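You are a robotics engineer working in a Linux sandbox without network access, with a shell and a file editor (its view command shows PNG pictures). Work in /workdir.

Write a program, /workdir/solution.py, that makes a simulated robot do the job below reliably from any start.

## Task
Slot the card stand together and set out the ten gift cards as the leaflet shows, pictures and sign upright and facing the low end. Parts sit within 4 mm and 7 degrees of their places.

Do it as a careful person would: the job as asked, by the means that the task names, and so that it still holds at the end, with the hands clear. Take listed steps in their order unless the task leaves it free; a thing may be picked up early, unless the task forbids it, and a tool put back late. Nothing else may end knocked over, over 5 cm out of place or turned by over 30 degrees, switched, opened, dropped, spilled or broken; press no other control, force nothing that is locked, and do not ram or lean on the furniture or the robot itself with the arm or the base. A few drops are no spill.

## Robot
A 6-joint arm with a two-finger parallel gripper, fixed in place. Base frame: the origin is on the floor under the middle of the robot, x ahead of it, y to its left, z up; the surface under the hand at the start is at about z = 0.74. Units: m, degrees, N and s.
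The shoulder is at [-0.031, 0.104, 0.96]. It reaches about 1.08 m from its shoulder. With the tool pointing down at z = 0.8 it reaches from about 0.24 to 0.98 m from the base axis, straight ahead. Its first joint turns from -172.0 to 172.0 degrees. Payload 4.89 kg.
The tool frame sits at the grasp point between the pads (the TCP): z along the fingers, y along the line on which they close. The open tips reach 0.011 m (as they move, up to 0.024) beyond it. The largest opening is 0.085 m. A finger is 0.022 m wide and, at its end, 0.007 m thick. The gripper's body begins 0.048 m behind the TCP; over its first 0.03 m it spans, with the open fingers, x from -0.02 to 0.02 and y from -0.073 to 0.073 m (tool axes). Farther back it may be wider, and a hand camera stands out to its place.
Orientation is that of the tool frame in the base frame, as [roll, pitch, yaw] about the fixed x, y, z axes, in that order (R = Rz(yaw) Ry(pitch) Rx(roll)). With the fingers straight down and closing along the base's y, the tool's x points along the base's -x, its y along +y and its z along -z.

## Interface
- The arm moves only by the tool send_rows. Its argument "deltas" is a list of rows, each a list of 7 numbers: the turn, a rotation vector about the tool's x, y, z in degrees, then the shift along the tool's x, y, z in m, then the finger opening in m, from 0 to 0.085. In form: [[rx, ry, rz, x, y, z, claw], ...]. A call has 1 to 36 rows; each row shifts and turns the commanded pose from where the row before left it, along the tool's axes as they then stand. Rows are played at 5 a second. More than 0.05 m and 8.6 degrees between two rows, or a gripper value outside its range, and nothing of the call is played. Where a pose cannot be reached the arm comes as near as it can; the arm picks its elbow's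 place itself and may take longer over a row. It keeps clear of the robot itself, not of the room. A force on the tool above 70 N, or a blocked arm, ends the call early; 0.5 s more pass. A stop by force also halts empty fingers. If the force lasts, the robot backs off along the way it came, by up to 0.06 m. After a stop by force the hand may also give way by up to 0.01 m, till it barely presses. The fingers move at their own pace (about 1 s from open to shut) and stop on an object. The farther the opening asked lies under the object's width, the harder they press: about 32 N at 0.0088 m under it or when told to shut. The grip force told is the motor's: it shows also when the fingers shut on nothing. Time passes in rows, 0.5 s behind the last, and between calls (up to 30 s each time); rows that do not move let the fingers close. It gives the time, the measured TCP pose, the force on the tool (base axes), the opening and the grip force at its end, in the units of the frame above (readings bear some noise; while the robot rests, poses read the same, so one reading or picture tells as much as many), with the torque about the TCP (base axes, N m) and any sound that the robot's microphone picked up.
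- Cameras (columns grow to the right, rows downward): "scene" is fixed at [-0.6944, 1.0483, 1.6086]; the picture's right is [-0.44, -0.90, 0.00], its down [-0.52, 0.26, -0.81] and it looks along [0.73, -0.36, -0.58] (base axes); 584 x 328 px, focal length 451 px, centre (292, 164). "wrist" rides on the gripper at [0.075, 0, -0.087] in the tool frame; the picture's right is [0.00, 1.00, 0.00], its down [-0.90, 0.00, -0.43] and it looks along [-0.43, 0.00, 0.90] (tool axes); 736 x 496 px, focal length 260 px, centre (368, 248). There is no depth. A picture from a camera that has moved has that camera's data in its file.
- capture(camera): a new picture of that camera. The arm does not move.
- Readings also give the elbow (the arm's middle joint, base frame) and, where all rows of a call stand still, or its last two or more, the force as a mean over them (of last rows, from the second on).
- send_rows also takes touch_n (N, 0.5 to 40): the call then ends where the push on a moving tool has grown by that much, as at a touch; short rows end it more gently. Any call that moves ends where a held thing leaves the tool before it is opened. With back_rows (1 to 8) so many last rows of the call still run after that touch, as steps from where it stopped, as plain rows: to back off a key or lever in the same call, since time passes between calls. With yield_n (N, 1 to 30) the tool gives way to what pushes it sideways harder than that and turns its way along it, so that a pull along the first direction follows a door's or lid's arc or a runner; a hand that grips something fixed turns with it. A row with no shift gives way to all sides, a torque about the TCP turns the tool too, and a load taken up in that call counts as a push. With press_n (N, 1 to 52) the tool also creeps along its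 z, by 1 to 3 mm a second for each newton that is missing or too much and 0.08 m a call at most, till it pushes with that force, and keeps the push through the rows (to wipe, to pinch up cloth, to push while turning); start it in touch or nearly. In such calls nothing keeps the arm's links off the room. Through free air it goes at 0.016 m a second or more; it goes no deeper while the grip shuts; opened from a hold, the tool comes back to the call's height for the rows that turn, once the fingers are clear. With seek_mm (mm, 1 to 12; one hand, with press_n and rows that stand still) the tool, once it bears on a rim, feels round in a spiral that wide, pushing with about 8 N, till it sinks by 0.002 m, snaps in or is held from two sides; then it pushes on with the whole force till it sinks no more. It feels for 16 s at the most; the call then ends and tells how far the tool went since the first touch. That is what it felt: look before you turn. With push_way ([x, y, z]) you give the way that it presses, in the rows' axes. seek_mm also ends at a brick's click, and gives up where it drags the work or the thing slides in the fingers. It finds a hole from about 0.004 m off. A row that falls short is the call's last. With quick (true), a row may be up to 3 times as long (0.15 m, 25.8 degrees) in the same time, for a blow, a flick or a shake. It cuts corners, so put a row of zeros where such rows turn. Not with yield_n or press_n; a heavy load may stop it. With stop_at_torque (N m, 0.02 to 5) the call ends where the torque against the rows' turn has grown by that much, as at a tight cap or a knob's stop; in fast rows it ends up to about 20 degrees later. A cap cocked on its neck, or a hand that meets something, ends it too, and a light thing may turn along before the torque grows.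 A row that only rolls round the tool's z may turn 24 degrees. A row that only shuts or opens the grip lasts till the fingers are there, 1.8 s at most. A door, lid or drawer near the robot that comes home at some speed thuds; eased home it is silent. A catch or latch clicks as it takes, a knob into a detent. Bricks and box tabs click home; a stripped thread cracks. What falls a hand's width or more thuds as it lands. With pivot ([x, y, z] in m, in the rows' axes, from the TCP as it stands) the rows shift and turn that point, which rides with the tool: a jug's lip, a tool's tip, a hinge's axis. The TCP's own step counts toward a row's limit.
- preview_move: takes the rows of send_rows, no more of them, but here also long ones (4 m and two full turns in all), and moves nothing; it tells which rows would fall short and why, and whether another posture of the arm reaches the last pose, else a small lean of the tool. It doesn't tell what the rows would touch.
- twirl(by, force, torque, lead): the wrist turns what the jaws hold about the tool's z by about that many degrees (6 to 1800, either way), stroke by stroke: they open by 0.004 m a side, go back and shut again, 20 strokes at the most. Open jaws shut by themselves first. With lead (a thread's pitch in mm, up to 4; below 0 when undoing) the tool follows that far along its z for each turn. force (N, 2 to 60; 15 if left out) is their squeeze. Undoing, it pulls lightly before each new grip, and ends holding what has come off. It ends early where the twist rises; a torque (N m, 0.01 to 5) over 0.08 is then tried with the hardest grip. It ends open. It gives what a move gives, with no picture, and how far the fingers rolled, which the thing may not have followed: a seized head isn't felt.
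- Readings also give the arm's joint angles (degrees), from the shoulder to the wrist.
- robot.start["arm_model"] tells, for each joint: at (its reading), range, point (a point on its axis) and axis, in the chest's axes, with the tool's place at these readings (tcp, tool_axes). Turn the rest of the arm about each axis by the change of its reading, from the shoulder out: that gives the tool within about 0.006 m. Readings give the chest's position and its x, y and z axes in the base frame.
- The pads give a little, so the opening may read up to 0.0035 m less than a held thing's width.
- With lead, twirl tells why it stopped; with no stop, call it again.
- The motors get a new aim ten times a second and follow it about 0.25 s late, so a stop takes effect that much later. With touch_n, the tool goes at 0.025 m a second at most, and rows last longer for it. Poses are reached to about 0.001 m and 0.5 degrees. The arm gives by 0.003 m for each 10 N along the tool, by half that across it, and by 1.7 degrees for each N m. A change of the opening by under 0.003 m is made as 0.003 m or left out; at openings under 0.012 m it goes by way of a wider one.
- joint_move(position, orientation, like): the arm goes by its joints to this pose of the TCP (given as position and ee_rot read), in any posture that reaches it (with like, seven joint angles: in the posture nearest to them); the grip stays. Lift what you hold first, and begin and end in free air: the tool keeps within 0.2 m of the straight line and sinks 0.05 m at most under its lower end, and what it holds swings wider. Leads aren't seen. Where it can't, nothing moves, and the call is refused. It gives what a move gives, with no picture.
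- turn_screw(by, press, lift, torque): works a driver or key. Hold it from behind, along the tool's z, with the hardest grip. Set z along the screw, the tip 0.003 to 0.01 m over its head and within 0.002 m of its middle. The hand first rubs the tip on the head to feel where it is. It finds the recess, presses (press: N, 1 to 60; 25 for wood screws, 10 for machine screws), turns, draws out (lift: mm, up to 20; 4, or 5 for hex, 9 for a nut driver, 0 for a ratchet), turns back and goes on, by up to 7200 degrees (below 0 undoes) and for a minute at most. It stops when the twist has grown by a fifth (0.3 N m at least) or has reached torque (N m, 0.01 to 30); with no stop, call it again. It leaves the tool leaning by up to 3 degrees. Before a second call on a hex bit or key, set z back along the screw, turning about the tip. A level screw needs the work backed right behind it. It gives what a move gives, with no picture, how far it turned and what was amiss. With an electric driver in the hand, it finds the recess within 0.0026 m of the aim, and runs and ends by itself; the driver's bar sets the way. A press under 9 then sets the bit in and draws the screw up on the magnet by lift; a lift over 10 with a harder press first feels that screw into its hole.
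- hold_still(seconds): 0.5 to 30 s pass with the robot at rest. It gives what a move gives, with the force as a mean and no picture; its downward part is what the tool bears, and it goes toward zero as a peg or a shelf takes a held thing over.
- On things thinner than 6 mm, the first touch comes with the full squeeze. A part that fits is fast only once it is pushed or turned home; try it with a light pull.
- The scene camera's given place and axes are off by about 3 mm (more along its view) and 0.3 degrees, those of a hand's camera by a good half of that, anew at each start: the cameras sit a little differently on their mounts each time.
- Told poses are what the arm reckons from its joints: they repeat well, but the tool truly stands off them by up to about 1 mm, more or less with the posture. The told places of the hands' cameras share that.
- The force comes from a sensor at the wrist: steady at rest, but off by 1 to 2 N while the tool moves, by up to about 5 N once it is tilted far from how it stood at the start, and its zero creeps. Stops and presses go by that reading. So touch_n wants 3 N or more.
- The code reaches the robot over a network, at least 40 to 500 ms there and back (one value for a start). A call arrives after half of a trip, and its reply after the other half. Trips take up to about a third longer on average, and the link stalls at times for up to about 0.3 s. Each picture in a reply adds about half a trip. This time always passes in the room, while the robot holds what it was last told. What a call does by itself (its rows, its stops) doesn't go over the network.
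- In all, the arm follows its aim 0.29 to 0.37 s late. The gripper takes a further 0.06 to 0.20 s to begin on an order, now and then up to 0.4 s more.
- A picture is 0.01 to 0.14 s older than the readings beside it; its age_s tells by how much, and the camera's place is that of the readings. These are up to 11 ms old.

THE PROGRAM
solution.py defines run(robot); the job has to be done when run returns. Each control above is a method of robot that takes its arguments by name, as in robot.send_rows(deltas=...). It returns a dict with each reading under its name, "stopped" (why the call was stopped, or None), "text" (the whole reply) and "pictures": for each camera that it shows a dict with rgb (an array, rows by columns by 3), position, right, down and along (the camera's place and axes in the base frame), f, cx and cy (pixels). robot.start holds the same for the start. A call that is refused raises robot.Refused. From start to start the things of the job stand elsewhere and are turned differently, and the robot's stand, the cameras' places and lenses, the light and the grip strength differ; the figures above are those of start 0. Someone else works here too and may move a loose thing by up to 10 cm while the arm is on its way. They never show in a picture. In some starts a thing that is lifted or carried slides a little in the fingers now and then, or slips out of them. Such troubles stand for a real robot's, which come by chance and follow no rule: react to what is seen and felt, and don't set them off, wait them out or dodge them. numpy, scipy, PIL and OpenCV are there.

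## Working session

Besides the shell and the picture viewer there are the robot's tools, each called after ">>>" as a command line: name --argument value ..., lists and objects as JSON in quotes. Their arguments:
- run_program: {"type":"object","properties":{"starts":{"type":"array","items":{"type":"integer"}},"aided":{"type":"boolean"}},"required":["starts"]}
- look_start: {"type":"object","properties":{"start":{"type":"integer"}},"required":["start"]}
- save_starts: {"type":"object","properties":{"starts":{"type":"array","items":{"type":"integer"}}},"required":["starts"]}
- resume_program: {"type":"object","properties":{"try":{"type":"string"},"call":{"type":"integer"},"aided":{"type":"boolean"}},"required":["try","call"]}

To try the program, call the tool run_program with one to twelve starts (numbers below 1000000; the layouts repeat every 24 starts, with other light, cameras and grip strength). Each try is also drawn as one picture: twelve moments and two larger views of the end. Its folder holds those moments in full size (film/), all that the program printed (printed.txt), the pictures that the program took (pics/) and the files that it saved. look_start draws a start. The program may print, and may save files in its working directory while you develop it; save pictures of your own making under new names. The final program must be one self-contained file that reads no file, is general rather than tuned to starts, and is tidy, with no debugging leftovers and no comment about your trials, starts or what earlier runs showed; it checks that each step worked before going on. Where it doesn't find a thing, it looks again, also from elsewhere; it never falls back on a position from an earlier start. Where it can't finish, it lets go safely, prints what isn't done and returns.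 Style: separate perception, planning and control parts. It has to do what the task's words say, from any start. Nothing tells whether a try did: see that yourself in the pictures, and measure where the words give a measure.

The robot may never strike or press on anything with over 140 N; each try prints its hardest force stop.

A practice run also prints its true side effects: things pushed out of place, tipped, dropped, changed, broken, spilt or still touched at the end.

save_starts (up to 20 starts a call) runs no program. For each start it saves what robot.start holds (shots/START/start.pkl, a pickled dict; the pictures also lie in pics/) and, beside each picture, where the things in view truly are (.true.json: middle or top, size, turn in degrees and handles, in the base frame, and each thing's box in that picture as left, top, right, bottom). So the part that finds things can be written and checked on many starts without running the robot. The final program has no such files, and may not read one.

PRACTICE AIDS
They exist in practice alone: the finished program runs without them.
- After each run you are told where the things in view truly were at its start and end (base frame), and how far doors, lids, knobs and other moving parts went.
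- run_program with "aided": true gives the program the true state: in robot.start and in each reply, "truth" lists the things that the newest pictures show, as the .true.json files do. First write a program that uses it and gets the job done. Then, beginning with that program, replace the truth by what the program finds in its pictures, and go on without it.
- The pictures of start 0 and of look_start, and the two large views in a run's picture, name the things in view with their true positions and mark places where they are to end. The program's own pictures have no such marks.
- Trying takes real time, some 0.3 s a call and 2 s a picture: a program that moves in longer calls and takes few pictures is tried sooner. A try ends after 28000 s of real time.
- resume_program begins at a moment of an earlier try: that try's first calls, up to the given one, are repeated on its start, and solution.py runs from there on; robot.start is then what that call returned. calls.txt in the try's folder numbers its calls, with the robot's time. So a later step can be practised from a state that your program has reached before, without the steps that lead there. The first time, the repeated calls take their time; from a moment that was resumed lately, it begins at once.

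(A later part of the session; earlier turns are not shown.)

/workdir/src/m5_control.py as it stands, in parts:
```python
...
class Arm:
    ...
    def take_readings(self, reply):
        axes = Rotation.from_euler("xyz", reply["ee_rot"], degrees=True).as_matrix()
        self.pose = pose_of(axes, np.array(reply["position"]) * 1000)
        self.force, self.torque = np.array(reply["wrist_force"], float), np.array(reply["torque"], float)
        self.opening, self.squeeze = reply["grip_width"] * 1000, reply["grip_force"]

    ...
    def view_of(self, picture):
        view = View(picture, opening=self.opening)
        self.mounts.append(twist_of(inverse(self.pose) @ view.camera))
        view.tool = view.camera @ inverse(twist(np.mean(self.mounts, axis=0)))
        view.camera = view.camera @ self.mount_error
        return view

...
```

>>> run_program --starts '[6]' --aided true

```text
start 6: the program crashed; ended at 4 s after 2 calls; force stops 0; side effects: none; picture: runs/008_start6/film.png
truly, at the start (base frame, m): stepped side middle [0.185, 0.564, 0.814], turned -135.0 degrees; stepped side middle [0.31, 0.44, 0.814], turned 45.0 degrees; three slot rail middle [0.503, 0.395, 0.765], turned 45.0 degrees; four slot rail middle [0.542, 0.356, 0.765], turned 45.0 degrees; socket rail middle [0.463, 0.435, 0.765], turned 45.0 degrees; pink gift card middle [0.131, 0.859, 0.802], turned -45.0 degrees; green gift card middle [0.114, 0.7, 0.802], turned -45.0 degrees; yellow gift card middle [0.174, 0.903, 0.802], turned -45.0 degrees; blue gift card middle [0.07, 0.656, 0.802], turned -45.0 degrees; purple gift card middle [0.087, 0.815, 0.802], turned -45.0 degrees; orange gift card middle [0.245, 0.832, 0.802], turned -45.0 degrees; teal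 gift card middle [-0.001, 0.727, 0.802], turned -45.0 degrees; red gift card middle [0.201, 0.788, 0.802], turned -45.0 degrees; black gift card middle [0.043, 0.771, 0.802], turned -45.0 degrees; white gift card middle [0.157, 0.744, 0.802], turned -45.0 degrees; stand sign middle [0.54, 0.271, 0.775], turned -135.0 degrees
truly, at the end (base frame, m): stepped side middle [0.185, 0.564, 0.814], turned -135.0 degrees; stepped side middle [0.31, 0.44, 0.814], turned 45.0 degrees; three slot rail middle [0.503, 0.395, 0.765], turned 45.0 degrees; four slot rail middle [0.542, 0.356, 0.765], turned 45.0 degrees; socket rail middle [0.463, 0.435, 0.765], turned 45.0 degrees; pink gift card middle [0.131, 0.859, 0.802], turned -45.0 degrees; green gift card middle [0.114, 0.7, 0.802], turned -45.0 degrees; yellow gift card middle [0.174, 0.903, 0.802], turned -45.0 degrees; blue gift card middle [0.07, 0.656, 0.802], turned -45.0 degrees; purple gift card middle [0.087, 0.815, 0.802], turned -45.0 degrees; orange gift card middle [0.245, 0.832, 0.802], turned -45.0 degrees; teal gift card middle [-0.001, 0.727, 0.802], turned -45.0 degrees; red gift card middle [0.201, 0.788, 0.802], turned -45.0 degrees; black gift card middle [0.043, 0.771, 0.802], turned -45.0 degrees; white gift card middle [0.157, 0.744, 0.802], turned -45.0 degrees; stand sign middle [0.54, 0.271, 0.775], turned -135.0 degrees
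calls 2 views 2 real 3
............................................................................................................................................................................................................................................................................................................................................................................................................................................................................................................................................................................................................................................................................................................................................................................................................................................................................................................................................................................................................................................................................................................................................................................................................................................................................................................................................................................................................................................................................................................................................................
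Traceback (most recent call last):
  File "solution.py", line 756, in run
    try: _run(_Spy(robot))
         ~~~~^^^^^^^^^^^^^
  File "solution.py", line 669, in run
    arm,kit,views=startup(robot)
                  ~~~~~~~^^^^^^^
  File "solution.py", line 659, in startup
    arm.move(hand_at(kit,0,-30,260),rest=2); over=arm.look()
                                                  ~~~~~~~~^^
  File "solution.py", line 646, in look
    self.take_readings(reply)
    ~~~~~~~~~~~~~~~~~~^^^^^^^
  File "solution.py", line 590, in take_readings
    axes = Rotation.from_euler("xyz", reply["ee_rot"], degrees=True).as_matrix()
                                      ~~~~~^^^^^^^^^^
KeyError: 'ee_rot'
```

```bash
cd /workdir; cat $(ls -d runs/* | tail -1)/printed.txt | cut -c1-220
```

```text
calls 2 views 2 real 3
............................................................................................................................................................................................................................
Traceback (most recent call last):
  File "solution.py", line 756, in run
    try: _run(_Spy(robot))
         ~~~~^^^^^^^^^^^^^
  File "solution.py", line 669, in run
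    arm,kit,views=startup(robot)
                  ~~~~~~~^^^^^^^
  File "solution.py", line 659, in startup
    arm.move(hand_at(kit,0,-30,260),rest=2); over=arm.look()
                                                  ~~~~~~~~^^
  File "solution.py", line 646, in look
    self.take_readings(reply)
    ~~~~~~~~~~~~~~~~~~^^^^^^^
  File "solution.py", line 590, in take_readings
    axes = Rotation.from_euler("xyz", reply["ee_rot"], degrees=True).as_matrix()
                                      ~~~~~^^^^^^^^^^
KeyError: 'ee_rot'
```

```bash
cd /workdir && ls && cat build.sh && wc -l src/* dev/*.py && cat src/m1_geometry.py src/m2_kit.py
```

```text
__pycache__
build.sh
dev
pics
runs
sheet.py
shots
solution.py
src
start0
tab.py
view
#!/bin/bash
# usage: build.sh [tail files...]
cd /workdir; cat src/m[1-5]*.py > dev/core.py; cat dev/core.py "$@" > solution.py; python3 -m py_compile solution.py
  103 src/m1_geometry.py
  155 src/m2_kit.py
  239 src/m3_perception.py
   74 src/m4_planning.py
   81 src/m5_control.py
   88 dev/ba.py
  652 dev/core.py
   58 dev/exp1.py
   27 dev/fit1.py
   22 dev/fit2.py
   10 dev/fit3.py
   50 dev/hooks.py
   13 dev/leafpos.py
   50 dev/lib0.py
   10 dev/mont.py
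   13 dev/plot.py
   13 dev/t_tray.py
   26 dev/tools.py
 1684 total
"""Builds the gift card stand of the leaflet and fills it.

Lengths are in mm and angles in degrees; a pose is a 4 x 4 matrix.  The kit's frame has its origin
on the middle of the base board's top, x to the right and y toward the stand's high end.
"""
import itertools

import cv2
import numpy as np
from scipy.ndimage import gaussian_filter1d, map_coordinates
from scipy.spatial.transform import Rotation

# ======================================================================================
# Geometry
# ======================================================================================

X, Y, Z = np.eye(3)


def pose_of(rotation=np.eye(3), position=(0, 0, 0)):
    pose = np.eye(4)
    pose[:3, :3], pose[:3, 3] = rotation, position
    return pose


def shift(x=0.0, y=0.0, z=0.0):
    return pose_of(position=(x, y, z))


def turn(axis, angle):
    return twist(np.r_[0, 0, 0, axis * angle])


def twist(step):
    """The pose of six numbers: a shift and a rotation vector."""
    return pose_of(cv2.Rodrigues(np.radians(np.asarray(step[3:], float)))[0], step[:3])


def twist_of(pose):
    return np.r_[pose[:3, 3], Rotation.from_matrix(pose[:3, :3]).as_rotvec(degrees=True)]


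def inverse(pose):
    return pose_of(pose[:3, :3].T, -pose[:3, :3].T @ pose[:3, 3])


def apply(pose, points):
    return np.asarray(points, float) @ pose[:3, :3].T + pose[:3, 3]


def difference(reference, pose):
    """Where a pose stands in the frame of another, as a shift and a rotation vector."""
    return twist_of(inverse(reference) @ pose)


def heading(pose):
    return np.degrees(np.arctan2(pose[1, 0], pose[0, 0]))


def wrap(angle):
    return (angle + 180.0) % 360.0 - 180.0


def box(x, y, z):
    """An axis-parallel box from its three ranges, as its lowest and highest corner."""
    return np.sort(np.array([x, y, z], float), axis=1).T


def hidden(eye, points, solids):
    """Which points are behind one of the solids (pairs of a pose and its boxes), seen from eye."""
    covered = np.zeros(len(points), bool)
    for pose, boxes in solids:
        local = inverse(pose)
        origin = apply(local, eye)
        ray = (apply(local, points) - origin)[:, None, :] + 1e-9
        near, far = (boxes[:, 0] + 0.1 - origin) / ray, (boxes[:, 1] - 0.1 - origin) / ray
        enter, leave = np.minimum(near, far).max(2), np.maximum(near, far).min(2)
        covered |= ((enter < leave) & (enter < 1) & (leave > 0)).any(1)
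    return covered


def clearance(points, solids):
    """The least distance from the points to the solids; below zero inside one."""
    least = np.inf
    for pose, boxes in solids:
        local = apply(inverse(pose), points)[:, None, :]
        outside = np.maximum(boxes[:, 0] - local, local - boxes[:, 1])
        distance = np.linalg.norm(np.maximum(outside, 0), axis=2) + np.minimum(outside.max(2), 0)
        least = min(least, distance.min())
    return least


def skin(solids, spacing):
    """Points all over the faces of the solids."""
    points = []
    for pose, boxes in solids:
        for low, high in boxes:
            ticks = [np.linspace(a, b, int(np.ceil((b - a) / spacing)) + 1) for a, b in zip(low, high)]
            grid = np.stack(np.meshgrid(*ticks), -1).reshape(-1, 3)
            points.append(apply(pose, grid[((grid == low) | (grid == high)).any(1)]))
    return np.concatenate(points)


# ======================================================================================
# The kit: its parts, its tray and its leaflet
# ======================================================================================

class Shape:
    """A rigid body: boxes that fill it, and the edges by which it is recognised.

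    An edge is (start, end, inward, contrast).  Inward points into the face that the edge bounds;
    contrast is 1 where that face is the brighter side, -1 where it is darker, 0 if either.
    """

    def __init__(self, boxes, edges=()):
        self.boxes = np.array(boxes, float)
        self.start, self.end, self.inward, self.contrast = (
            np.array([edge[i] for edge in edges], float) for i in range(4))


def outline(corners, normal, contrast):
    """The edges of a face whose corners run anticlockwise about its normal."""
    corners = np.array(corners, float)
    return [(a, b, np.cross(normal, b - a) / np.linalg.norm(b - a), contrast)
            for a, b in zip(corners, np.roll(corners, -1, axis=0))]


def rectangle(x, y, z, length, width, contrast):
    corners = [(x + i * length / 2, y + j * width / 2, z) for i, j in ((-1, -1), (1, -1), (1, 1), (-1, 1))]
    return outline(corners, Z, contrast)


def plate_edges(profile, thickness):
    """The edges of a plate that stands in the x-z plane."""
    front = [(x, -thickness / 2, z) for x, z in profile]
    back = [(x, thickness / 2, z) for x, z in profile]
    across = [(a, b, Z, 0) for a, b in zip(front, back)]
    return outline(front, -Y, 0) + outline(back[::-1], Y, 0) + across


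def plain_plate(width, thickness, height):
    profile = [(-width / 2, 0), (width / 2, 0), (width / 2, height), (-width / 2, height)]
    return Shape([box((-width / 2, width / 2), (-thickness / 2, thickness / 2), (0, height))],
                 plate_edges(profile, thickness))


PLATE = 6.0                         # thickness of the sides and the sign
SIDE_X, SIDE_Y, SIGN_Y = 100.0, 11.0, -74.0     # the board's slots
TAB_LENGTH, TAB_DEPTH = 90.0, 8.5
STEPS = ((-47.0, 18.0), (0.0, 60.0), (47.0, 102.0))     # middle and height of each step
NOTCH_WIDTH, NOTCH_DEPTH = 25.0, 6.0                    # in each step
RAIL_LENGTH, RAIL_WIDTH, RAIL_HEIGHT, RAIL_NOTCH = 286.0, 24.0, 20.0, 5.0
SLOT_PITCH, SLOT_LENGTH, SLOT_MOUTH, SLOT_DEPTH = 69.0, 66.0, 5.5, 10.0
SOCKET_X, SOCKET_WIDTH, SOCKET_DEPTH = 127.0, 8.8, 10.0
CARD_WIDTH, CARD_THICKNESS, CARD_HEIGHT = 64.0, 2.2, 89.0
SIGN_LENGTH, SIGN_HEIGHT, SIGN_DEPTH = 160.0, 34.0, 9.0
STEM, TOPPER_HEIGHT = 7.8, 87.0
MAT_Z, TABLE_Z = -12.0, -27.0
MAT_X, MAT_Y = (-394.0, 394.0), (-204.0, 86.0)
SURFACE_HEIGHT = 740.0              # the table's top in the base frame, roughly


def board_shape():
    edges = rectangle(0, 0, 0, 250, 172, 1) + rectangle(0, SIGN_Y, 0, 161.3, 7.2, -1)
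    for x in (-SIDE_X, SIDE_X):
        edges += rectangle(x, SIDE_Y, 0, 7.1, 91.3, -1)
    return Shape([box((-125, 125), (-86, 86), (MAT_Z, 0))], edges)


def side_shape():
    """Origin in the middle of the shoulder over the tab, x toward the high end."""
    ends, half = (-70.0, -23.3, 23.3, 70.0), PLATE / 2
    boxes = [box((-TAB_LENGTH / 2, TAB_LENGTH / 2), (-half, half), (-TAB_DEPTH, 1))]
    top = []
    for (middle, height), low, high in zip(STEPS, ends, ends[1:]):
        left, right, floor = middle - NOTCH_WIDTH / 2, middle + NOTCH_WIDTH / 2, height - NOTCH_DEPTH
        top += [(low, height), (left, height), (left, floor), (right, floor), (right, height), (high, height)]
        boxes += [box((low, ends[-1]), (-half, half), (0, floor)), box((low, left), (-half, half), (0, height)),
                  box((right, ends[-1]), (-half, half), (0, height))]
    tab = TAB_LENGTH / 2
    bottom = [(ends[0], 0), (-tab, 0), (-tab, -TAB_DEPTH), (tab, -TAB_DEPTH), (tab, 0), (ends[-1], 0)]
    return Shape(boxes, plate_edges(bottom + top[::-1], PLATE))


def slot_places(count):
    return (np.arange(count) - (count - 1) / 2) * SLOT_PITCH


def rail_shape(slots, sockets):
    """Origin in the middle of the top face, x along the rail."""
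    edges = rectangle(0, 0, 0, RAIL_LENGTH, RAIL_WIDTH, 1)
    for x in slot_places(slots):
        edges += rectangle(x, 0, 0, SLOT_LENGTH, SLOT_MOUTH, -1)
    for x in (-SOCKET_X, SOCKET_X) if sockets else ():
        edges += rectangle(x, 0, 0, SOCKET_WIDTH, SOCKET_WIDTH, -1)
    half_length, half_width = RAIL_LENGTH / 2, RAIL_WIDTH / 2
    return Shape([box((-half_length, half_length), (-half_width, half_width), (-RAIL_HEIGHT, 0))], edges)


BOARD, SIDE = board_shape(), side_shape()
CARD = plain_plate(CARD_WIDTH, CARD_THICKNESS, CARD_HEIGHT)
SIGN = plain_plate(SIGN_LENGTH, PLATE, SIGN_HEIGHT)
RAILS = {"socket rail": rail_shape(3, True), "four slot rail": rail_shape(4, False),
         "three slot rail": rail_shape(3, False)}

# The tray's holders, as the poses of the parts that stand in them.
SIDE_HOLDERS = (shift(-88, -164.5, 0), shift(88, -164.5, 0) @ turn(Z, 180))
CARD_HOLDERS = tuple(shift(x, -183 + 62 * row, -9) for x in (-235.5, -335.5) for row in range(5))
TOPPER_HOLDERS = (shift(368.3, 11, -9), shift(368.3, 72, -9))
SIGN_HOLDER = shift(370, -121.7, -9) @ turn(Z, -90)
TRAY = Shape(
    [box((MAT_X[0] - 6, MAT_X[1] + 6), (MAT_Y[0] - 6, MAT_Y[1] + 6), (TABLE_Z, MAT_Z)),
     box((-135, 135), (-20, 20), (MAT_Z, -2)), box((-20, 20), (-96, 96), (MAT_Z, -2)),
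     box((358, 382), (-210, -32), (MAT_Z, 0))]
    + [box((x - 54, x + 54), (-177, -152), (MAT_Z, 0)) for x in (-88, 88)]
    + [box((-378, -193), (y - 10, y + 10), (MAT_Z, 0)) for y in range(-183, 66, 62)]
    + [box((356, 381), (y - 12.5, y + 12.5), (MAT_Z, 0)) for y in (11, 72)])

# The leaflet's steps 3 to 8: the rails from the top step down, and their cards from left to right.
LEAFLET = (("socket rail", ("red", "black", "white")),
           ("four slot rail", ("blue", "purple", "orange", "teal")),
           ("three slot rail", ("pink", "green", "yellow")))


# ======================================================================================
# The gripper
# ======================================================================================

FINGERS_DOWN = turn(X, 180)


def tip_reach(opening):
    """How far the finger tips stand beyond the TCP."""
    return np.sqrt(57.5 ** 2 - (opening / 2 - 5.5) ** 2) - 33.3


def link(start, end, half_width, radius):
    """A bar of the finger linkage between two joints (y, z)."""
    run = np.subtract(end, start)
    pose = shift(0, *start) @ turn(X, np.degrees(np.arctan2(run[1], run[0])))
    return pose, box((-half_width, half_width), (-radius, np.linalg.norm(run) + radius), (-radius, radius))[None]


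def gripper_solids(tool, opening):
    face, tip = opening / 2, tip_reach(opening)
    swing = np.arcsin((face - 5.5) / 57.5)
    elbow = (30.6 + 31.7 * np.cos(0.58 - swing), -83.5 + 31.7 * np.sin(0.58 - swing))
    finger = [(np.eye(4), np.array([box((-11, 11), (face, face + 7.5), (tip - 38, tip)),
                                    box((-8, 8), (face, face + 14), (tip - 48, tip - 6))])),
              link((face + 7.5, tip - 44), (13, -77), 19.5, 6.5),
              link((face + 25.5, tip - 51), elbow, 14, 5.5), link(elbow, (30, -83), 8, 8)]
    solids = [(tool @ turn(Z, angle) @ pose, boxes) for angle in (0, 180) for pose, boxes in finger]
    return solids + [(tool, np.array([box((-20, 20), (-24, 24), (-70, -48)), box((-38, 38), (-42, 42), (-240, -66))]))]


CAMERA_HOUSING = box((38, 100), (-22, 22), (-125, -75))[None]
```

```bash
cd /workdir && cat src/m3_perception.py
```

```text
# ======================================================================================
# Perception: cameras and the fitting of shapes to pictures
# ======================================================================================

LINEAR_LIGHT = (np.arange(256, dtype=np.float32) / 255) ** 2.2


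class View:
    """A picture with its camera's pose; for the hand's camera also the tool's pose and opening."""

    def __init__(self, picture, tool=None, opening=None):
        self.rgb = np.ascontiguousarray(picture["rgb"][..., :3], np.uint8)
        axes = np.stack([picture["right"], picture["down"], picture["along"]], axis=1)
        self.camera = pose_of(Rotation.from_matrix(axes).as_matrix(), np.array(picture["position"]) * 1000)
        self.focal, self.centre = picture["f"], np.array([picture["cx"], picture["cy"]]) - 0.5
        self.tool, self.opening = tool, opening

    def project(self, points, camera=None):
        """The pixels and depths of points of the base frame."""
        local = apply(inverse(self.camera if camera is None else camera), points)
        depth = local[..., 2]
        return self.focal * local[..., :2] / np.maximum(depth, 1.0)[..., None] + self.centre, depth

    def shows(self, points, solids=(), margin=6):
        """Which points lie in the picture, with neither the gripper nor the solids in front."""
        pixels, depth = self.project(points)
        seen = (depth > 20) & (pixels > margin).all(-1) & (pixels < 2 * self.centre - margin).all(-1)
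        solids = list(solids)
        if self.tool is not None:
            padding = np.array([[-1.5], [1.5]])
            solids += [(pose, boxes + padding) for pose, boxes in gripper_solids(self.tool, self.opening)]
        seen[seen] = ~hidden(self.camera[:3, 3], points[seen], solids)
        return seen

    def colours(self, pixels):
        """The picture between its pixels, in linear light."""
        light = LINEAR_LIGHT[self.rgb]
        where = [pixels[..., 1], pixels[..., 0]]
        return np.stack([map_coordinates(light[..., c], where, order=1, mode="nearest") for c in range(3)], -1)

    def plan(self, frame, x_range, y_range, cell):
        """The picture redrawn on the x-y plane of a frame, and which of its cells are in sight."""
        x, y = np.meshgrid(np.arange(*x_range, cell), np.arange(*y_range, cell))
        points = apply(frame, np.stack([x, y, np.zeros_like(x)], -1))
        pixels = self.project(points)[0].astype(np.float32)
        image = cv2.remap(self.rgb, pixels[..., 0], pixels[..., 1], cv2.INTER_LINEAR).astype(np.float32)
        coarse = points[::4, ::4]
        seen = self.shows(coarse.reshape(-1, 3), margin=2).reshape(coarse.shape[:2]).astype(np.uint8)
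        seen = cv2.resize(cv2.erode(seen, np.ones((3, 3))), None, fx=4, fy=4, interpolation=cv2.INTER_NEAREST)
        return image, seen[:x.shape[0], :x.shape[1]] > 0


class EdgeMarks:
    """Points along those edges of a shape that a view should show."""

    def __init__(self, view, shape, pose, solids, spacing=6.0):
        length = np.linalg.norm(shape.end - shape.start, axis=1)
        depth = np.maximum(view.project(apply(pose, (shape.start + shape.end) / 2))[1], 80)
        counts = np.maximum(np.round(length * view.focal / depth / spacing), 1).astype(int)
        edge = np.repeat(np.arange(len(counts)), counts)
        share = np.concatenate([(np.arange(n) + 0.5) / n for n in counts])
        run = (shape.end - shape.start)[edge] / length[edge, None]
        points = shape.start[edge] + run * (share * length[edge])[:, None]
        pixels = view.project(apply(pose, points))[0]
        along = view.project(apply(pose, points + run))[0] - pixels
        scale = np.linalg.norm(along, axis=1) + 1e-9
        across = np.stack([along[:, 1], -along[:, 0]], 1) / scale[:, None]
        inward = view.project(apply(pose, points + shape.inward[edge]))[0] - pixels
        across *= np.where((across * inward).sum(1) < 0, -1, 1)[:, None]
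        keep = np.minimum(share, 1 - share) * length[edge] * scale > 1.5
        keep &= view.shows(apply(pose, points), [*solids, (pose, shape.boxes)])
        self.view, self.edge, self.points, self.pixels = view, edge[keep], points[keep], pixels[keep]
        self.across, self.contrast = across[keep], shape.contrast[edge][keep]

    def match(self, reach):
        """Finds, within reach pixels across each edge, the step in the picture that it belongs to."""
        offsets = np.arange(-reach - 2, reach + 2.01, 0.25)
        along = self.across[:, ::-1] * (1, -1)
        probes = (self.pixels[:, None, None] + self.across[:, None, None] * offsets[:, None, None]
                  + along[:, None, None] * np.array([-1.0, 0.0, 1.0])[:, None])
        profile = self.view.colours(probes).mean(2)
        slope = gaussian_filter1d(profile, 2.5, axis=1, order=1) * 4
        steepness = np.linalg.norm(slope, axis=2)
        steepness *= self.contrast[:, None] * slope[..., 0] >= 0
        level = np.linalg.norm(gaussian_filter1d(profile, 4, axis=1), axis=2)
        strength = (steepness / (level + 0.03))[:, 1:-1]
        peak = (steepness[:, 1:-1] >= steepness[:, :-2]) & (steepness[:, 1:-1] > steepness[:, 2:])
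        peak &= (np.abs(offsets[1:-1]) <= reach) & (strength > 0.05)
        merit = peak * np.sqrt(strength) * np.exp(-0.5 * (offsets[1:-1] / (0.7 * reach)) ** 2)
        best, rows = merit.argmax(1) + 1, np.arange(len(merit))
        before, at, after = (steepness[rows, best + i] for i in (-1, 0, 1))
        offset = offsets[best] + 0.125 * (before - after) / np.minimum(before - 2 * at + after, -1e-9)
        self.found = merit.any(1)
        self.target = self.pixels + self.across * np.where(self.found, offset, 0)[:, None]
        return self

    def misfit(self, pose, camera=None):
        """How far, in pixels, each point of the shape at this pose is from its matched step."""
        pixels = self.view.project(apply(pose, self.points), camera)[0]
        return np.where(self.found, ((pixels - self.target) * self.across).sum(1), 9.0)


def robust_solve(misfit, start, spread, tolerance):
    """Gauss-Newton on pixel misfits, with a prior of the given spread around zero on each unknown."""
    values, noise = np.array(start, float), 0.5
    for _ in range(6):
        residual = misfit(values)
        jacobian = np.stack([(misfit(values + 0.01 * e) - residual) / 0.01 for e in np.eye(len(values))], 1)
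        weighted = jacobian.T / (1 + (residual / tolerance) ** 2) / noise ** 2
        normal = weighted @ jacobian + np.diag(1 / spread ** 2)
        values -= np.linalg.solve(normal, weighted @ residual + values / spread ** 2)
    return values


class Fit:
    """A shape's pose as found in pictures, with the share of its edge points that bear it out."""

    def __init__(self, pose, marks):
        self.pose, self.marks = pose, marks
        agree = np.concatenate([np.abs(m.misfit(pose)) < 0.9 for m in marks])
        self.count = len(agree)
        self.support = agree.mean() if self.count >= 8 else 0.0


def fit_shape(views, shape, guess, spread, solids=(), reaches=(5, 3, 2, 2), start=None, pivot=(0, 0, 0)):
    """Moves a shape from the guess (or from start) until its edges lie on those of the pictures.

    spread tells how far off the guess may be, along and about the shape's axes through pivot.
    """
    base, back = guess @ shift(*pivot), shift(*-np.array(pivot, float))
    values = np.zeros(6) if start is None else difference(base, start @ shift(*pivot))
    for reach in reaches:
        marks = [EdgeMarks(view, shape, base @ twist(values) @ back, solids).match(reach) for view in views]
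        values = robust_solve(lambda v: np.concatenate([m.misfit(base @ twist(v) @ back) for m in marks]),
                              values, np.array(spread, float), reach / 5)
    return Fit(base @ twist(values) @ back, marks)


def search_shape(view, shape, guess, moves, solids=(), blur=1.2):
    """Of the poses guess @ move, the one at which the shape's edges meet the most contrast."""
    marks = EdgeMarks(view, shape, guess, solids, spacing=8.0)
    if len(marks.points) < 8:
        return guess
    image = cv2.GaussianBlur(np.log(view.rgb + np.float32(25)), (0, 0), blur)
    slope_x, slope_y = (cv2.Sobel(image, cv2.CV_32F, i, 1 - i) * blur / 8 for i in (1, 0))
    scores = []
    for move in moves:
        pixels = view.project(apply(guess @ move, marks.points))[0]
        column, row = np.clip(np.round(pixels), 0, 2 * view.centre - 1).astype(int).T
        slope = slope_x[row, column] * marks.across[:, :1] + slope_y[row, column] * marks.across[:, 1:]
        steepness = np.linalg.norm(slope, axis=1) * (marks.contrast * slope[:, 0] >= 0)
        scores.append(np.mean(steepness / (steepness + 0.12)))
    return guess @ moves[int(np.argmax(scores))]


def grid_of_moves(pivot=(0, 0, 0), **ranges):
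    """All combinations of shifts x, y, z and turns rx, ry, rz, each given as (limit, step)."""
    ticks = [np.arange(-ranges[k][0], ranges[k][0] + 1e-6, ranges[k][1]) if k in ranges else [0.0]
             for k in ("x", "y", "z", "rx", "ry", "rz")]
    there = shift(*pivot)
    back = inverse(there)
    return [there @ twist(step) @ back for step in itertools.product(*ticks)]


def calibrate(views, board, solids):
    """The board's pose and the error of the hand camera's mount, from views at several angles."""
    told = [view.camera for view in views]
    spread = np.array([20, 20, 20, 0.02, 0.02, 5, 1.5, 1.5, 2.0, 0.2, 0.2, 0.2])
    values = np.zeros(12)
    for reach in (7, 5, 3, 2, 2):
        marks = [EdgeMarks(view, BOARD, board @ twist(values[:6]), solids).match(reach) for view in views]

        def misfit(v):
            return np.concatenate([m.misfit(board @ twist(v[:6]), camera @ twist(v[6:]))
                                   for m, camera in zip(marks, told)])

        values = robust_solve(misfit, values, spread, reach / 5)
        for view, camera in zip(views, told):
            view.camera = camera @ twist(values[6:])
    return Fit(board @ twist(values[:6]), marks), twist(values[6:])


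# ======================================================================================
# Perception: finding things without a good guess
# ======================================================================================

def match_turned(image, template, anchor, angles):
    """Correlates an image with a template at each angle: the best score and angle of each cell.

    anchor is the template's cell (column, row) that the result refers to.
    """
    radius = int(np.hypot(*np.maximum(anchor, np.subtract(template.shape[::-1], anchor)))) + 1
    best, best_angle = np.full(image.shape, -np.inf, np.float32), np.zeros(image.shape)
    for angle in angles:
        matrix = cv2.getRotationMatrix2D(tuple(map(float, anchor)), -float(angle), 1.0)
        matrix[:, 2] += radius - np.array(anchor)
        kernel = cv2.warpAffine(template, matrix, (2 * radius + 1, 2 * radius + 1))
        score = cv2.filter2D(image, -1, kernel, borderType=cv2.BORDER_CONSTANT)
        best_angle[score > best] = angle
        best = np.maximum(best, score)
    return best, best_angle


def white_of(view):
    """The colour of white in a picture: that of its bright, nearly grey parts."""
    colours = view.rgb[::3, ::3].reshape(-1, 3).astype(np.float32) + 1
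    greyish = colours[(colours.min(1) > 0.78 * colours.max(1)) & (colours.min(1) > 70)]
    if len(greyish) < 200:
        return np.full(3, np.percentile(colours, 90))
    return np.median(greyish[greyish.sum(1) >= np.percentile(greyish.sum(1), 40)], axis=0)


def find_tray(views):
    """The kit's frame, roughly, from the green mat with the board on it; and how well it matches."""
    cell, extent = 6.0, (-1200.0, 1200.0)
    level = shift(z=SURFACE_HEIGHT - TABLE_Z + MAT_Z)
    votes, counts = 0.0, 0.0
    for view in views:
        image, seen = view.plan(level, extent, extent, cell)
        red, green, blue = np.moveaxis(image / white_of(view) + 0.02, -1, 0)
        mat = (green > 1.08 * red) & (blue < 1.08 * green) & (blue > 0.95 * red) & (green > 0.2)
        votes, counts = votes + np.where(mat, 1.0, -0.2) * seen, counts + seen
    x, y = np.meshgrid(np.arange(-450, 451, cell), np.arange(-258, 145, cell))
    on_mat = (x > MAT_X[0]) & (x < MAT_X[1]) & (y > MAT_Y[0]) & (y < MAT_Y[1])
    on_board = (np.abs(x) < 125) & (np.abs(y) < 86)
    template = np.where(on_board, -2.0, np.where(on_mat, 1.0, -1.0)).astype(np.float32)
    template = (template - template.mean()) / (on_mat & ~on_board).sum()
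    image = (votes / np.maximum(counts, 1)).astype(np.float32)
    score, angle = match_turned(image, template, (450 / cell, 258 / cell), np.arange(0, 360, 3))
    row, column = np.unravel_index(score.argmax(), score.shape)
    origin = shift(extent[0] + column * cell, extent[0] + row * cell, SURFACE_HEIGHT - TABLE_Z)
    return origin @ turn(Z, angle[row, column]), score.max()


def find_board(view, guess):
    coarse = search_shape(view, BOARD, guess, grid_of_moves(x=(36, 4), y=(36, 4), rz=(6, 1.5)), blur=2.5)
    return fit_shape([view], BOARD, coarse, (10, 10, 10, 0.05, 0.05, 3), reaches=(8, 5, 3, 2))
```

```bash
cd /workdir && cat src/m4_planning.py src/m5_control.py dev/hooks.py dev/exp1.py
```

```text
# ======================================================================================
# Planning: reach, paths and grasps
# ======================================================================================

class Kinematics:
    """The arm's joints, from the model that the robot tells at the start."""

    def __init__(self, start):
        model, chest = start["arm_model"], np.array(start["chest position"]) * 1000
        used = [i for i, axis in enumerate(model["axis"]) if np.any(axis)]
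        self.at, self.range = np.array(model["at"])[used], np.array(model["range"])[used]
        self.axes = [np.array(model["axis"][i]) / np.linalg.norm(model["axis"][i]) for i in used]
        self.points = np.array(model["point"])[used] * 1000 + chest
        axes = Rotation.from_euler("xyz", start["ee_rot"], degrees=True).as_matrix()
        self.tool = pose_of(axes, np.array(model["tcp"]) * 1000 + chest)

    def azimuth(self, pose):
        x, y = pose[:2, 3] - self.points[0, :2]
        return np.degrees(np.arctan2(y, x))

    def roll(self, pose):
        """About what the last joint reads with the fingers pointing down at this pose."""
        return wrap(self.azimuth(pose) - 10 + 180 - heading(pose))

    def joints(self, target):
        """The joint angles that reach the target with the elbow up, or None."""
        angles = np.array([self.azimuth(target) - 10, 30, 80, 110, 90, self.roll(target)])
        for _ in range(30):
            pose, axes, points = np.eye(4), [], []
            for axis, point, angle in zip(self.axes, self.points, angles - self.at):
                axes.append(pose[:3, :3] @ axis)
                points.append(apply(pose, point))
                pose = pose @ shift(*point) @ turn(axis, angle) @ shift(*-point)
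            pose = pose @ self.tool
            lever = 300.0
            spin = Rotation.from_matrix(target[:3, :3] @ pose[:3, :3].T).as_rotvec()
            error = np.r_[target[:3, 3] - pose[:3, 3], spin * lever]
            if np.linalg.norm(error) < 0.5:
                return angles
            jacobian = np.hstack([np.cross(axes, pose[:3, 3] - np.array(points)), np.array(axes) * lever]).T
            step = np.degrees(np.linalg.solve(jacobian.T @ jacobian + 100 * np.eye(6), jacobian.T @ error))
            angles = angles + step * min(1.0, 20 / np.abs(step).max())
        return None

    def reaches(self, pose):
        """Whether the pose is reached with a bent elbow and no joint near its end."""
        angles = self.joints(pose)
        return (angles is not None and angles[2] > 22
                and np.all(angles > self.range[:, 0] + 8) and np.all(angles < self.range[:, 1] - 8))

    def line(self, start, end, step, angle):
        """Poses along a straight line, turning the way round that the last joint allows."""
        swing = wrap(self.azimuth(end) - self.azimuth(start)) - (self.roll(end) - self.roll(start))
        if abs(wrap(heading(end) - heading(start))) < 20 and abs(swing) < 90:
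            swing = 0.0
        rest = twist_of(inverse(start) @ turn(Z, -swing) @ end)[3:]
        travel = end[:3, 3] - start[:3, 3]
        count = max(1, int(np.ceil(max(np.linalg.norm(travel) / step, (abs(swing) + np.linalg.norm(rest)) / angle) - 1e-6)))
        return [pose_of((turn(Z, swing * s) @ start @ twist(np.r_[0, 0, 0, rest * s]))[:3, :3], start[:3, 3] + travel * s)
                for s in np.arange(1, count + 1) / count]


def grasp_pose(x, z, opening, facing=0.0, lean=0.0):
    """The tool's pose in a part's frame with the finger tips at (x, z), closing along its y.

    facing 0 puts the camera toward the part's +x, 180 toward -x; lean tips the hand toward +x.
    """
    return shift(x, 0, z) @ turn(Y, lean) @ turn(Z, facing) @ FINGERS_DOWN @ shift(z=-tip_reach(opening))


def raised(pose, height):
    return shift(z=height) @ pose


# ======================================================================================
# Control
# ======================================================================================

class Setback(Exception):
    """A step did not go as planned."""


class Arm:
    """Absolute moves, the grip, forces and pictures, on top of the robot's relative rows."""

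    def __init__(self, robot):
        self.robot, self.kinematics = robot, Kinematics(robot.start)
        self.take_readings(robot.start)
        self.aim, self.claw = self.pose.copy(), min(self.opening, 85.0)
        self.mount_error, self.mounts = np.eye(4), []

    def take_readings(self, reply):
        axes = Rotation.from_euler("xyz", reply["ee_rot"], degrees=True).as_matrix()
        self.pose = pose_of(axes, np.array(reply["position"]) * 1000)
        self.force, self.torque = np.array(reply["wrist_force"], float), np.array(reply["torque"], float)
        self.opening, self.squeeze = reply["grip_width"] * 1000, reply["grip_force"]

    def play(self, poses, rest=0, **options):
        """Sends poses as rows, then rests for so many rows; returns why the arm stopped, if it did."""
        poses = [*poses, *[None] * rest]
        for first in range(0, len(poses), 36):
            rows = []
            for pose in poses[first:first + 36]:
                step = np.zeros(6) if pose is None else difference(self.aim, pose)
                step = np.r_[step[:3].round(1), step[3:].round(2)]
                self.aim = self.aim @ twist(step)
                rows.append([*step[3:].tolist(), *(step[:3] / 1000).round(4).tolist(), round(self.claw / 1000, 4)])
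            reply = self.robot.send_rows(deltas=rows, **options)
            self.take_readings(reply)
            if reply["stopped"]:
                self.aim = self.pose.copy()
                return reply["stopped"]
        return None

    def path(self, *targets, step=40.0, angle=8.0):
        """Straight lines through the targets, with a pause at each corner."""
        poses, start = [], self.aim
        for target in targets:
            poses += [start] * bool(poses) + self.kinematics.line(start, target, step, angle)
            start = target
        return poses

    def move(self, *targets, step=40.0, angle=8.0, rest=1):
        """A move through free air; the aim is kept in step with where the tool really went."""
        stopped = self.play(self.path(*targets, step=step, angle=angle), rest)
        if stopped:
            raise Setback(f"the arm was stopped: {stopped}")
        error = difference(self.aim, self.pose)
        astray = np.linalg.norm(error[:3]) > 1.5 or np.linalg.norm(error[3:]) > 0.8
        self.aim = self.aim @ twist(error * (1.0 if astray else 0.15))

    def push(self, target, step=1.0, **options):
        """A slow move that may meet something."""
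        return self.play(self.path(target, step=step, angle=0.5 * step), rest=3, **options)

    def grip(self, opening):
        self.claw = float(opening)
        self.play([], rest=1)

    def view_of(self, picture):
        view = View(picture, opening=self.opening)
        self.mounts.append(twist_of(inverse(self.pose) @ view.camera))
        view.tool = view.camera @ inverse(twist(np.mean(self.mounts, axis=0)))
        view.camera = view.camera @ self.mount_error
        return view

    def look(self):
        reply = self.robot.capture(camera="wrist")
        self.take_readings(reply)
        return self.view_of(reply["pictures"]["wrist"])

    def look_from_afar(self):
        return View(self.robot.capture(camera="scene")["pictures"]["scene"])



# ---- development hooks (not part of the final program) ----
import pickle as _pk, time as _time
np.set_printoptions(precision=2, suppress=True, linewidth=200)
_LOG = {'views': [], 'fits': [], 'calls': []}
_ROBOT = [None]
def _shape_name(shape):
    for k, v in list(globals().items()):
        if v is shape: return k
    for k, v in RAILS.items():
        if v is shape: return k
    return '?'
_view_init = View.__init__
def _vi(self, picture, *a, **k):
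    _view_init(self, picture, *a, **k)
    self.index = len(_LOG['views']); self.call = len(_LOG['calls']); _LOG['views'].append(self)
    cv2.imwrite(f'v{self.index:03d}.png', self.rgb[..., ::-1])
View.__init__ = _vi
_fit_shape = fit_shape
def fit_shape(views, shape, guess, spread, solids=(), **k):
    f = _fit_shape(views, shape, guess, spread, solids, **k)
    _LOG['fits'].append(dict(views=[v.index for v in views], shape=_shape_name(shape), guess=guess, spread=spread, solids=list(solids), k=k, pose=f.pose, support=f.support))
    print(f"   fit#{len(_LOG['fits'])-1} {_shape_name(shape)} v{[v.index for v in views]} d={difference(guess, f.pose)} sup={f.support:.2f} n={f.count}")
    return f
class _Spy:
    def __init__(s, r): s.r = r; s.start = r.start; s.Refused = r.Refused
    def __getattr__(s, name):
        def call(**k):
            out = getattr(s.r, name)(**k)
            _LOG['calls'].append((name, k, {a: b for a, b in out.items() if a != 'pictures'}))
            if out.get('stopped') or 'sound' in out.get('text', '') or 'heard' in out.get('text', ''):
                print('   call', len(_LOG['calls']), 'stopped:', out.get('stopped'), [l for l in out['text'].split('\n') if 'sound' in l or 'heard' in l])
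            if out.get('truth'): _LOG['truth'] = out['truth']
            return out
        return call
def ncall(): return len(_LOG['calls'])
def truth(name, kit):
    out = []
    t = _LOG.get('truth') or []
    for t in (t['things'] if isinstance(t, dict) else t):
        if name in t['name']: out.append((apply(inverse(kit), np.array(t['centre']) * 1000).round(1).tolist(), round(float(wrap(t['yaw'] - heading(kit))), 1), t['tilt']))
    return out
_run = run
def run(robot):
    t0 = _time.time()
    try: _run(_Spy(robot))
    finally:
        _LOG['views'] = [{k: v for k, v in view.__dict__.items() if k in ('camera', 'focal', 'centre', 'tool', 'opening', 'index', 'call')} for view in _LOG['views']]
        _pk.dump(_LOG, open('log.pkl', 'wb'))
        print('calls', ncall(), 'views', len(_LOG['views']), 'real', round(_time.time() - t0)); print('.' * 1500)
def hand_at(kit,x,y,z,facing=-90,tilt=0): return kit@shift(x,y,z)@turn(Z,facing)@FINGERS_DOWN@turn(Y,tilt)
def startup(robot):
    arm=Arm(robot)
    views=[View(robot.start['pictures']['scene']),arm.view_of(robot.start['pictures']['wrist'])]
    kit,sc=find_tray(views)
    arm.claw=30
    arm.move(hand_at(kit,0,-30,260),rest=2); over=arm.look()
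    f=find_board(over,kit); kit=f.pose
    views=[over]
    for a in ((-30,0,150,0,0),(0,30,130,-90,20),(0,20,160,-90,-12),(30,0,150,180,0)):
        arm.move(hand_at(kit,*a),rest=2); views.append(arm.look())
    sol=[(kit@h,SIDE.boxes) for h in SIDE_HOLDERS]
    f,arm.mount_error=calibrate(views,kit,sol); kit=f.pose
    print('kit',twist_of(kit),'mount',twist_of(arm.mount_error),f.support,'nominal',np.mean(arm.mounts,0),np.std(arm.mounts,0))
    return arm,kit,views
def run(robot):
    arm,kit,views=startup(robot)
    K=inverse(kit); things={'tray':(kit,TRAY.boxes),'board':(kit,BOARD.boxes)}
    def state(tag,grip,seat,f0=0):
        print(f'{ncall()} {tag}: part',difference(seat,arm.pose@grip),'aim',difference(seat,arm.aim@grip)[:3],'F',seat[:3,:3].T@(arm.force-f0),'T',seat[:3,:3].T@arm.torque,'w',round(arm.opening,1))
    sides=[]
    for h,x in zip(SIDE_HOLDERS,(-100,100)):
        pose=kit@h; g=grasp_pose(-3,36,6,180)
        arm.move(raised(pose@g,130)); arm.move(raised(pose@g,32),rest=2); v=arm.look()
        f=fit_shape([v],SIDE,pose,(1,1,.3,3,.3,1),things.values()); pose=f.pose; print(truth('side',kit))
        upright=kit@h@shift(difference(kit@h,pose)[0])
        arm.move(upright@g,step=15); state('pre',inverse(g),upright)
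        arm.grip(0); arm.play([],rest=2); state('shut',inverse(g),upright)
        grip=inverse(arm.pose)@upright; grip=inverse(g)@shift(*(difference(inverse(g),grip)[:3]*(1,0,1)))
        arm.move(raised(arm.aim,15),step=4,rest=2); v=arm.look()
        f=fit_shape([v],SIDE,v.tool@grip,(2,.5,2,.5,2,.5),things.values(),pivot=(0,0,45)); grip=inverse(v.tool)@f.pose; print(truth('side',kit),arm.opening,arm.squeeze)
        seat=kit@shift(x,SIDE_Y,0)@turn(Z,90)
        arm.move(raised(arm.aim,110),raised(seat@inverse(grip),125),raised(seat@inverse(grip),16),rest=2); v=arm.look()
        f=fit_shape([v],SIDE,v.tool@grip,(2,.5,2,.5,2,.5),things.values(),pivot=(0,0,45)); grip=inverse(v.tool)@f.pose; print(truth('side',kit))
        b=fit_shape([v],BOARD,kit,(.5,.5,.5,.05,.05,.1),[(f.pose,SIDE.boxes)]+[s for k,s in things.items() if k!='board']).pose
        seat=b@shift(x,SIDE_Y,0)@turn(Z,90)
        arm.move(raised(seat@inverse(grip),10.5),step=3,rest=3); state('above',grip,seat); f0=arm.force.copy()
        for dy,dx in ((0,0),(.7,0),(-.7,0),(0,.8),(0,-.8),(1.4,0),(-1.4,0)):
            s2=seat@shift(dx,dy,0)
            if dx or dy: arm.push(raised(s2@inverse(grip),10.5),step=2); state('retry',grip,seat,f0)
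            arm.push(raised(s2@inverse(grip),6.5)); state('probe',grip,seat,f0)
            if (arm.force-f0)[2]<2.5: break
        for z in (3,1,0,-1): arm.push(raised(s2@inverse(grip),z)); state(f'z{z}',grip,seat,f0)
        arm.grip(20); state('open',grip,seat,f0)
        arm.move(raised(arm.aim,32),step=8,rest=2); v=arm.look()
        f=fit_shape([v],SIDE,seat,(1,1,.3,3,.3,1),things.values()); print(truth('side',kit)); sides.append(f.pose)
        things[f'side{x}']=(f.pose,SIDE.boxes)
        arm.move(raised(arm.aim,100))
    V=[]
    for a in ((-100,70,140,-90),(100,70,140,-90),(25,30,150,0),(-25,30,150,180)):
        arm.move(hand_at(kit,*a),rest=2); V.append(arm.look())
    for s in sides:
        for v in V: print(difference(kit,fit_shape([v],SIDE,s,(1,1,.3,3,.3,1),[(kit,BOARD.boxes)]).pose))
    arm.move(hand_at(kit,0,-60,200))
    T0=arm.aim.copy()
    for ax in (X,Y):
        for a in (0,.15,.3,.45,.6,.75,.9,1.05,1.2,0):
            arm.play([T0@turn(ax,a)],rest=2); print(a,difference(T0,arm.pose),twist_of(arm.pose@inverse(T0))[3:])
```

```bash
cd /workdir && python3 - <<'E'
p='src/m5_control.py'; s=open(p).read()
s=s.replace('''        reply = self.robot.capture(camera="wrist")
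        self.take_readings(reply)
        return self.view_of(reply["pictures"]["wrist"])''','''        return self.view_of(self.robot.capture(camera="wrist")["pictures"]["wrist"])''')
open(p,'w').write(s)
p='dev/hooks.py'; s=open(p).read()
s=s.replace("; print('.' * 1500)","")
open(p,'w').write(s)
E
./build.sh dev/exp1.py dev/hooks.py; ls runs
```

```text
002_start1
004_start0
005_start0
006_start6
007_start6
008_start6
```

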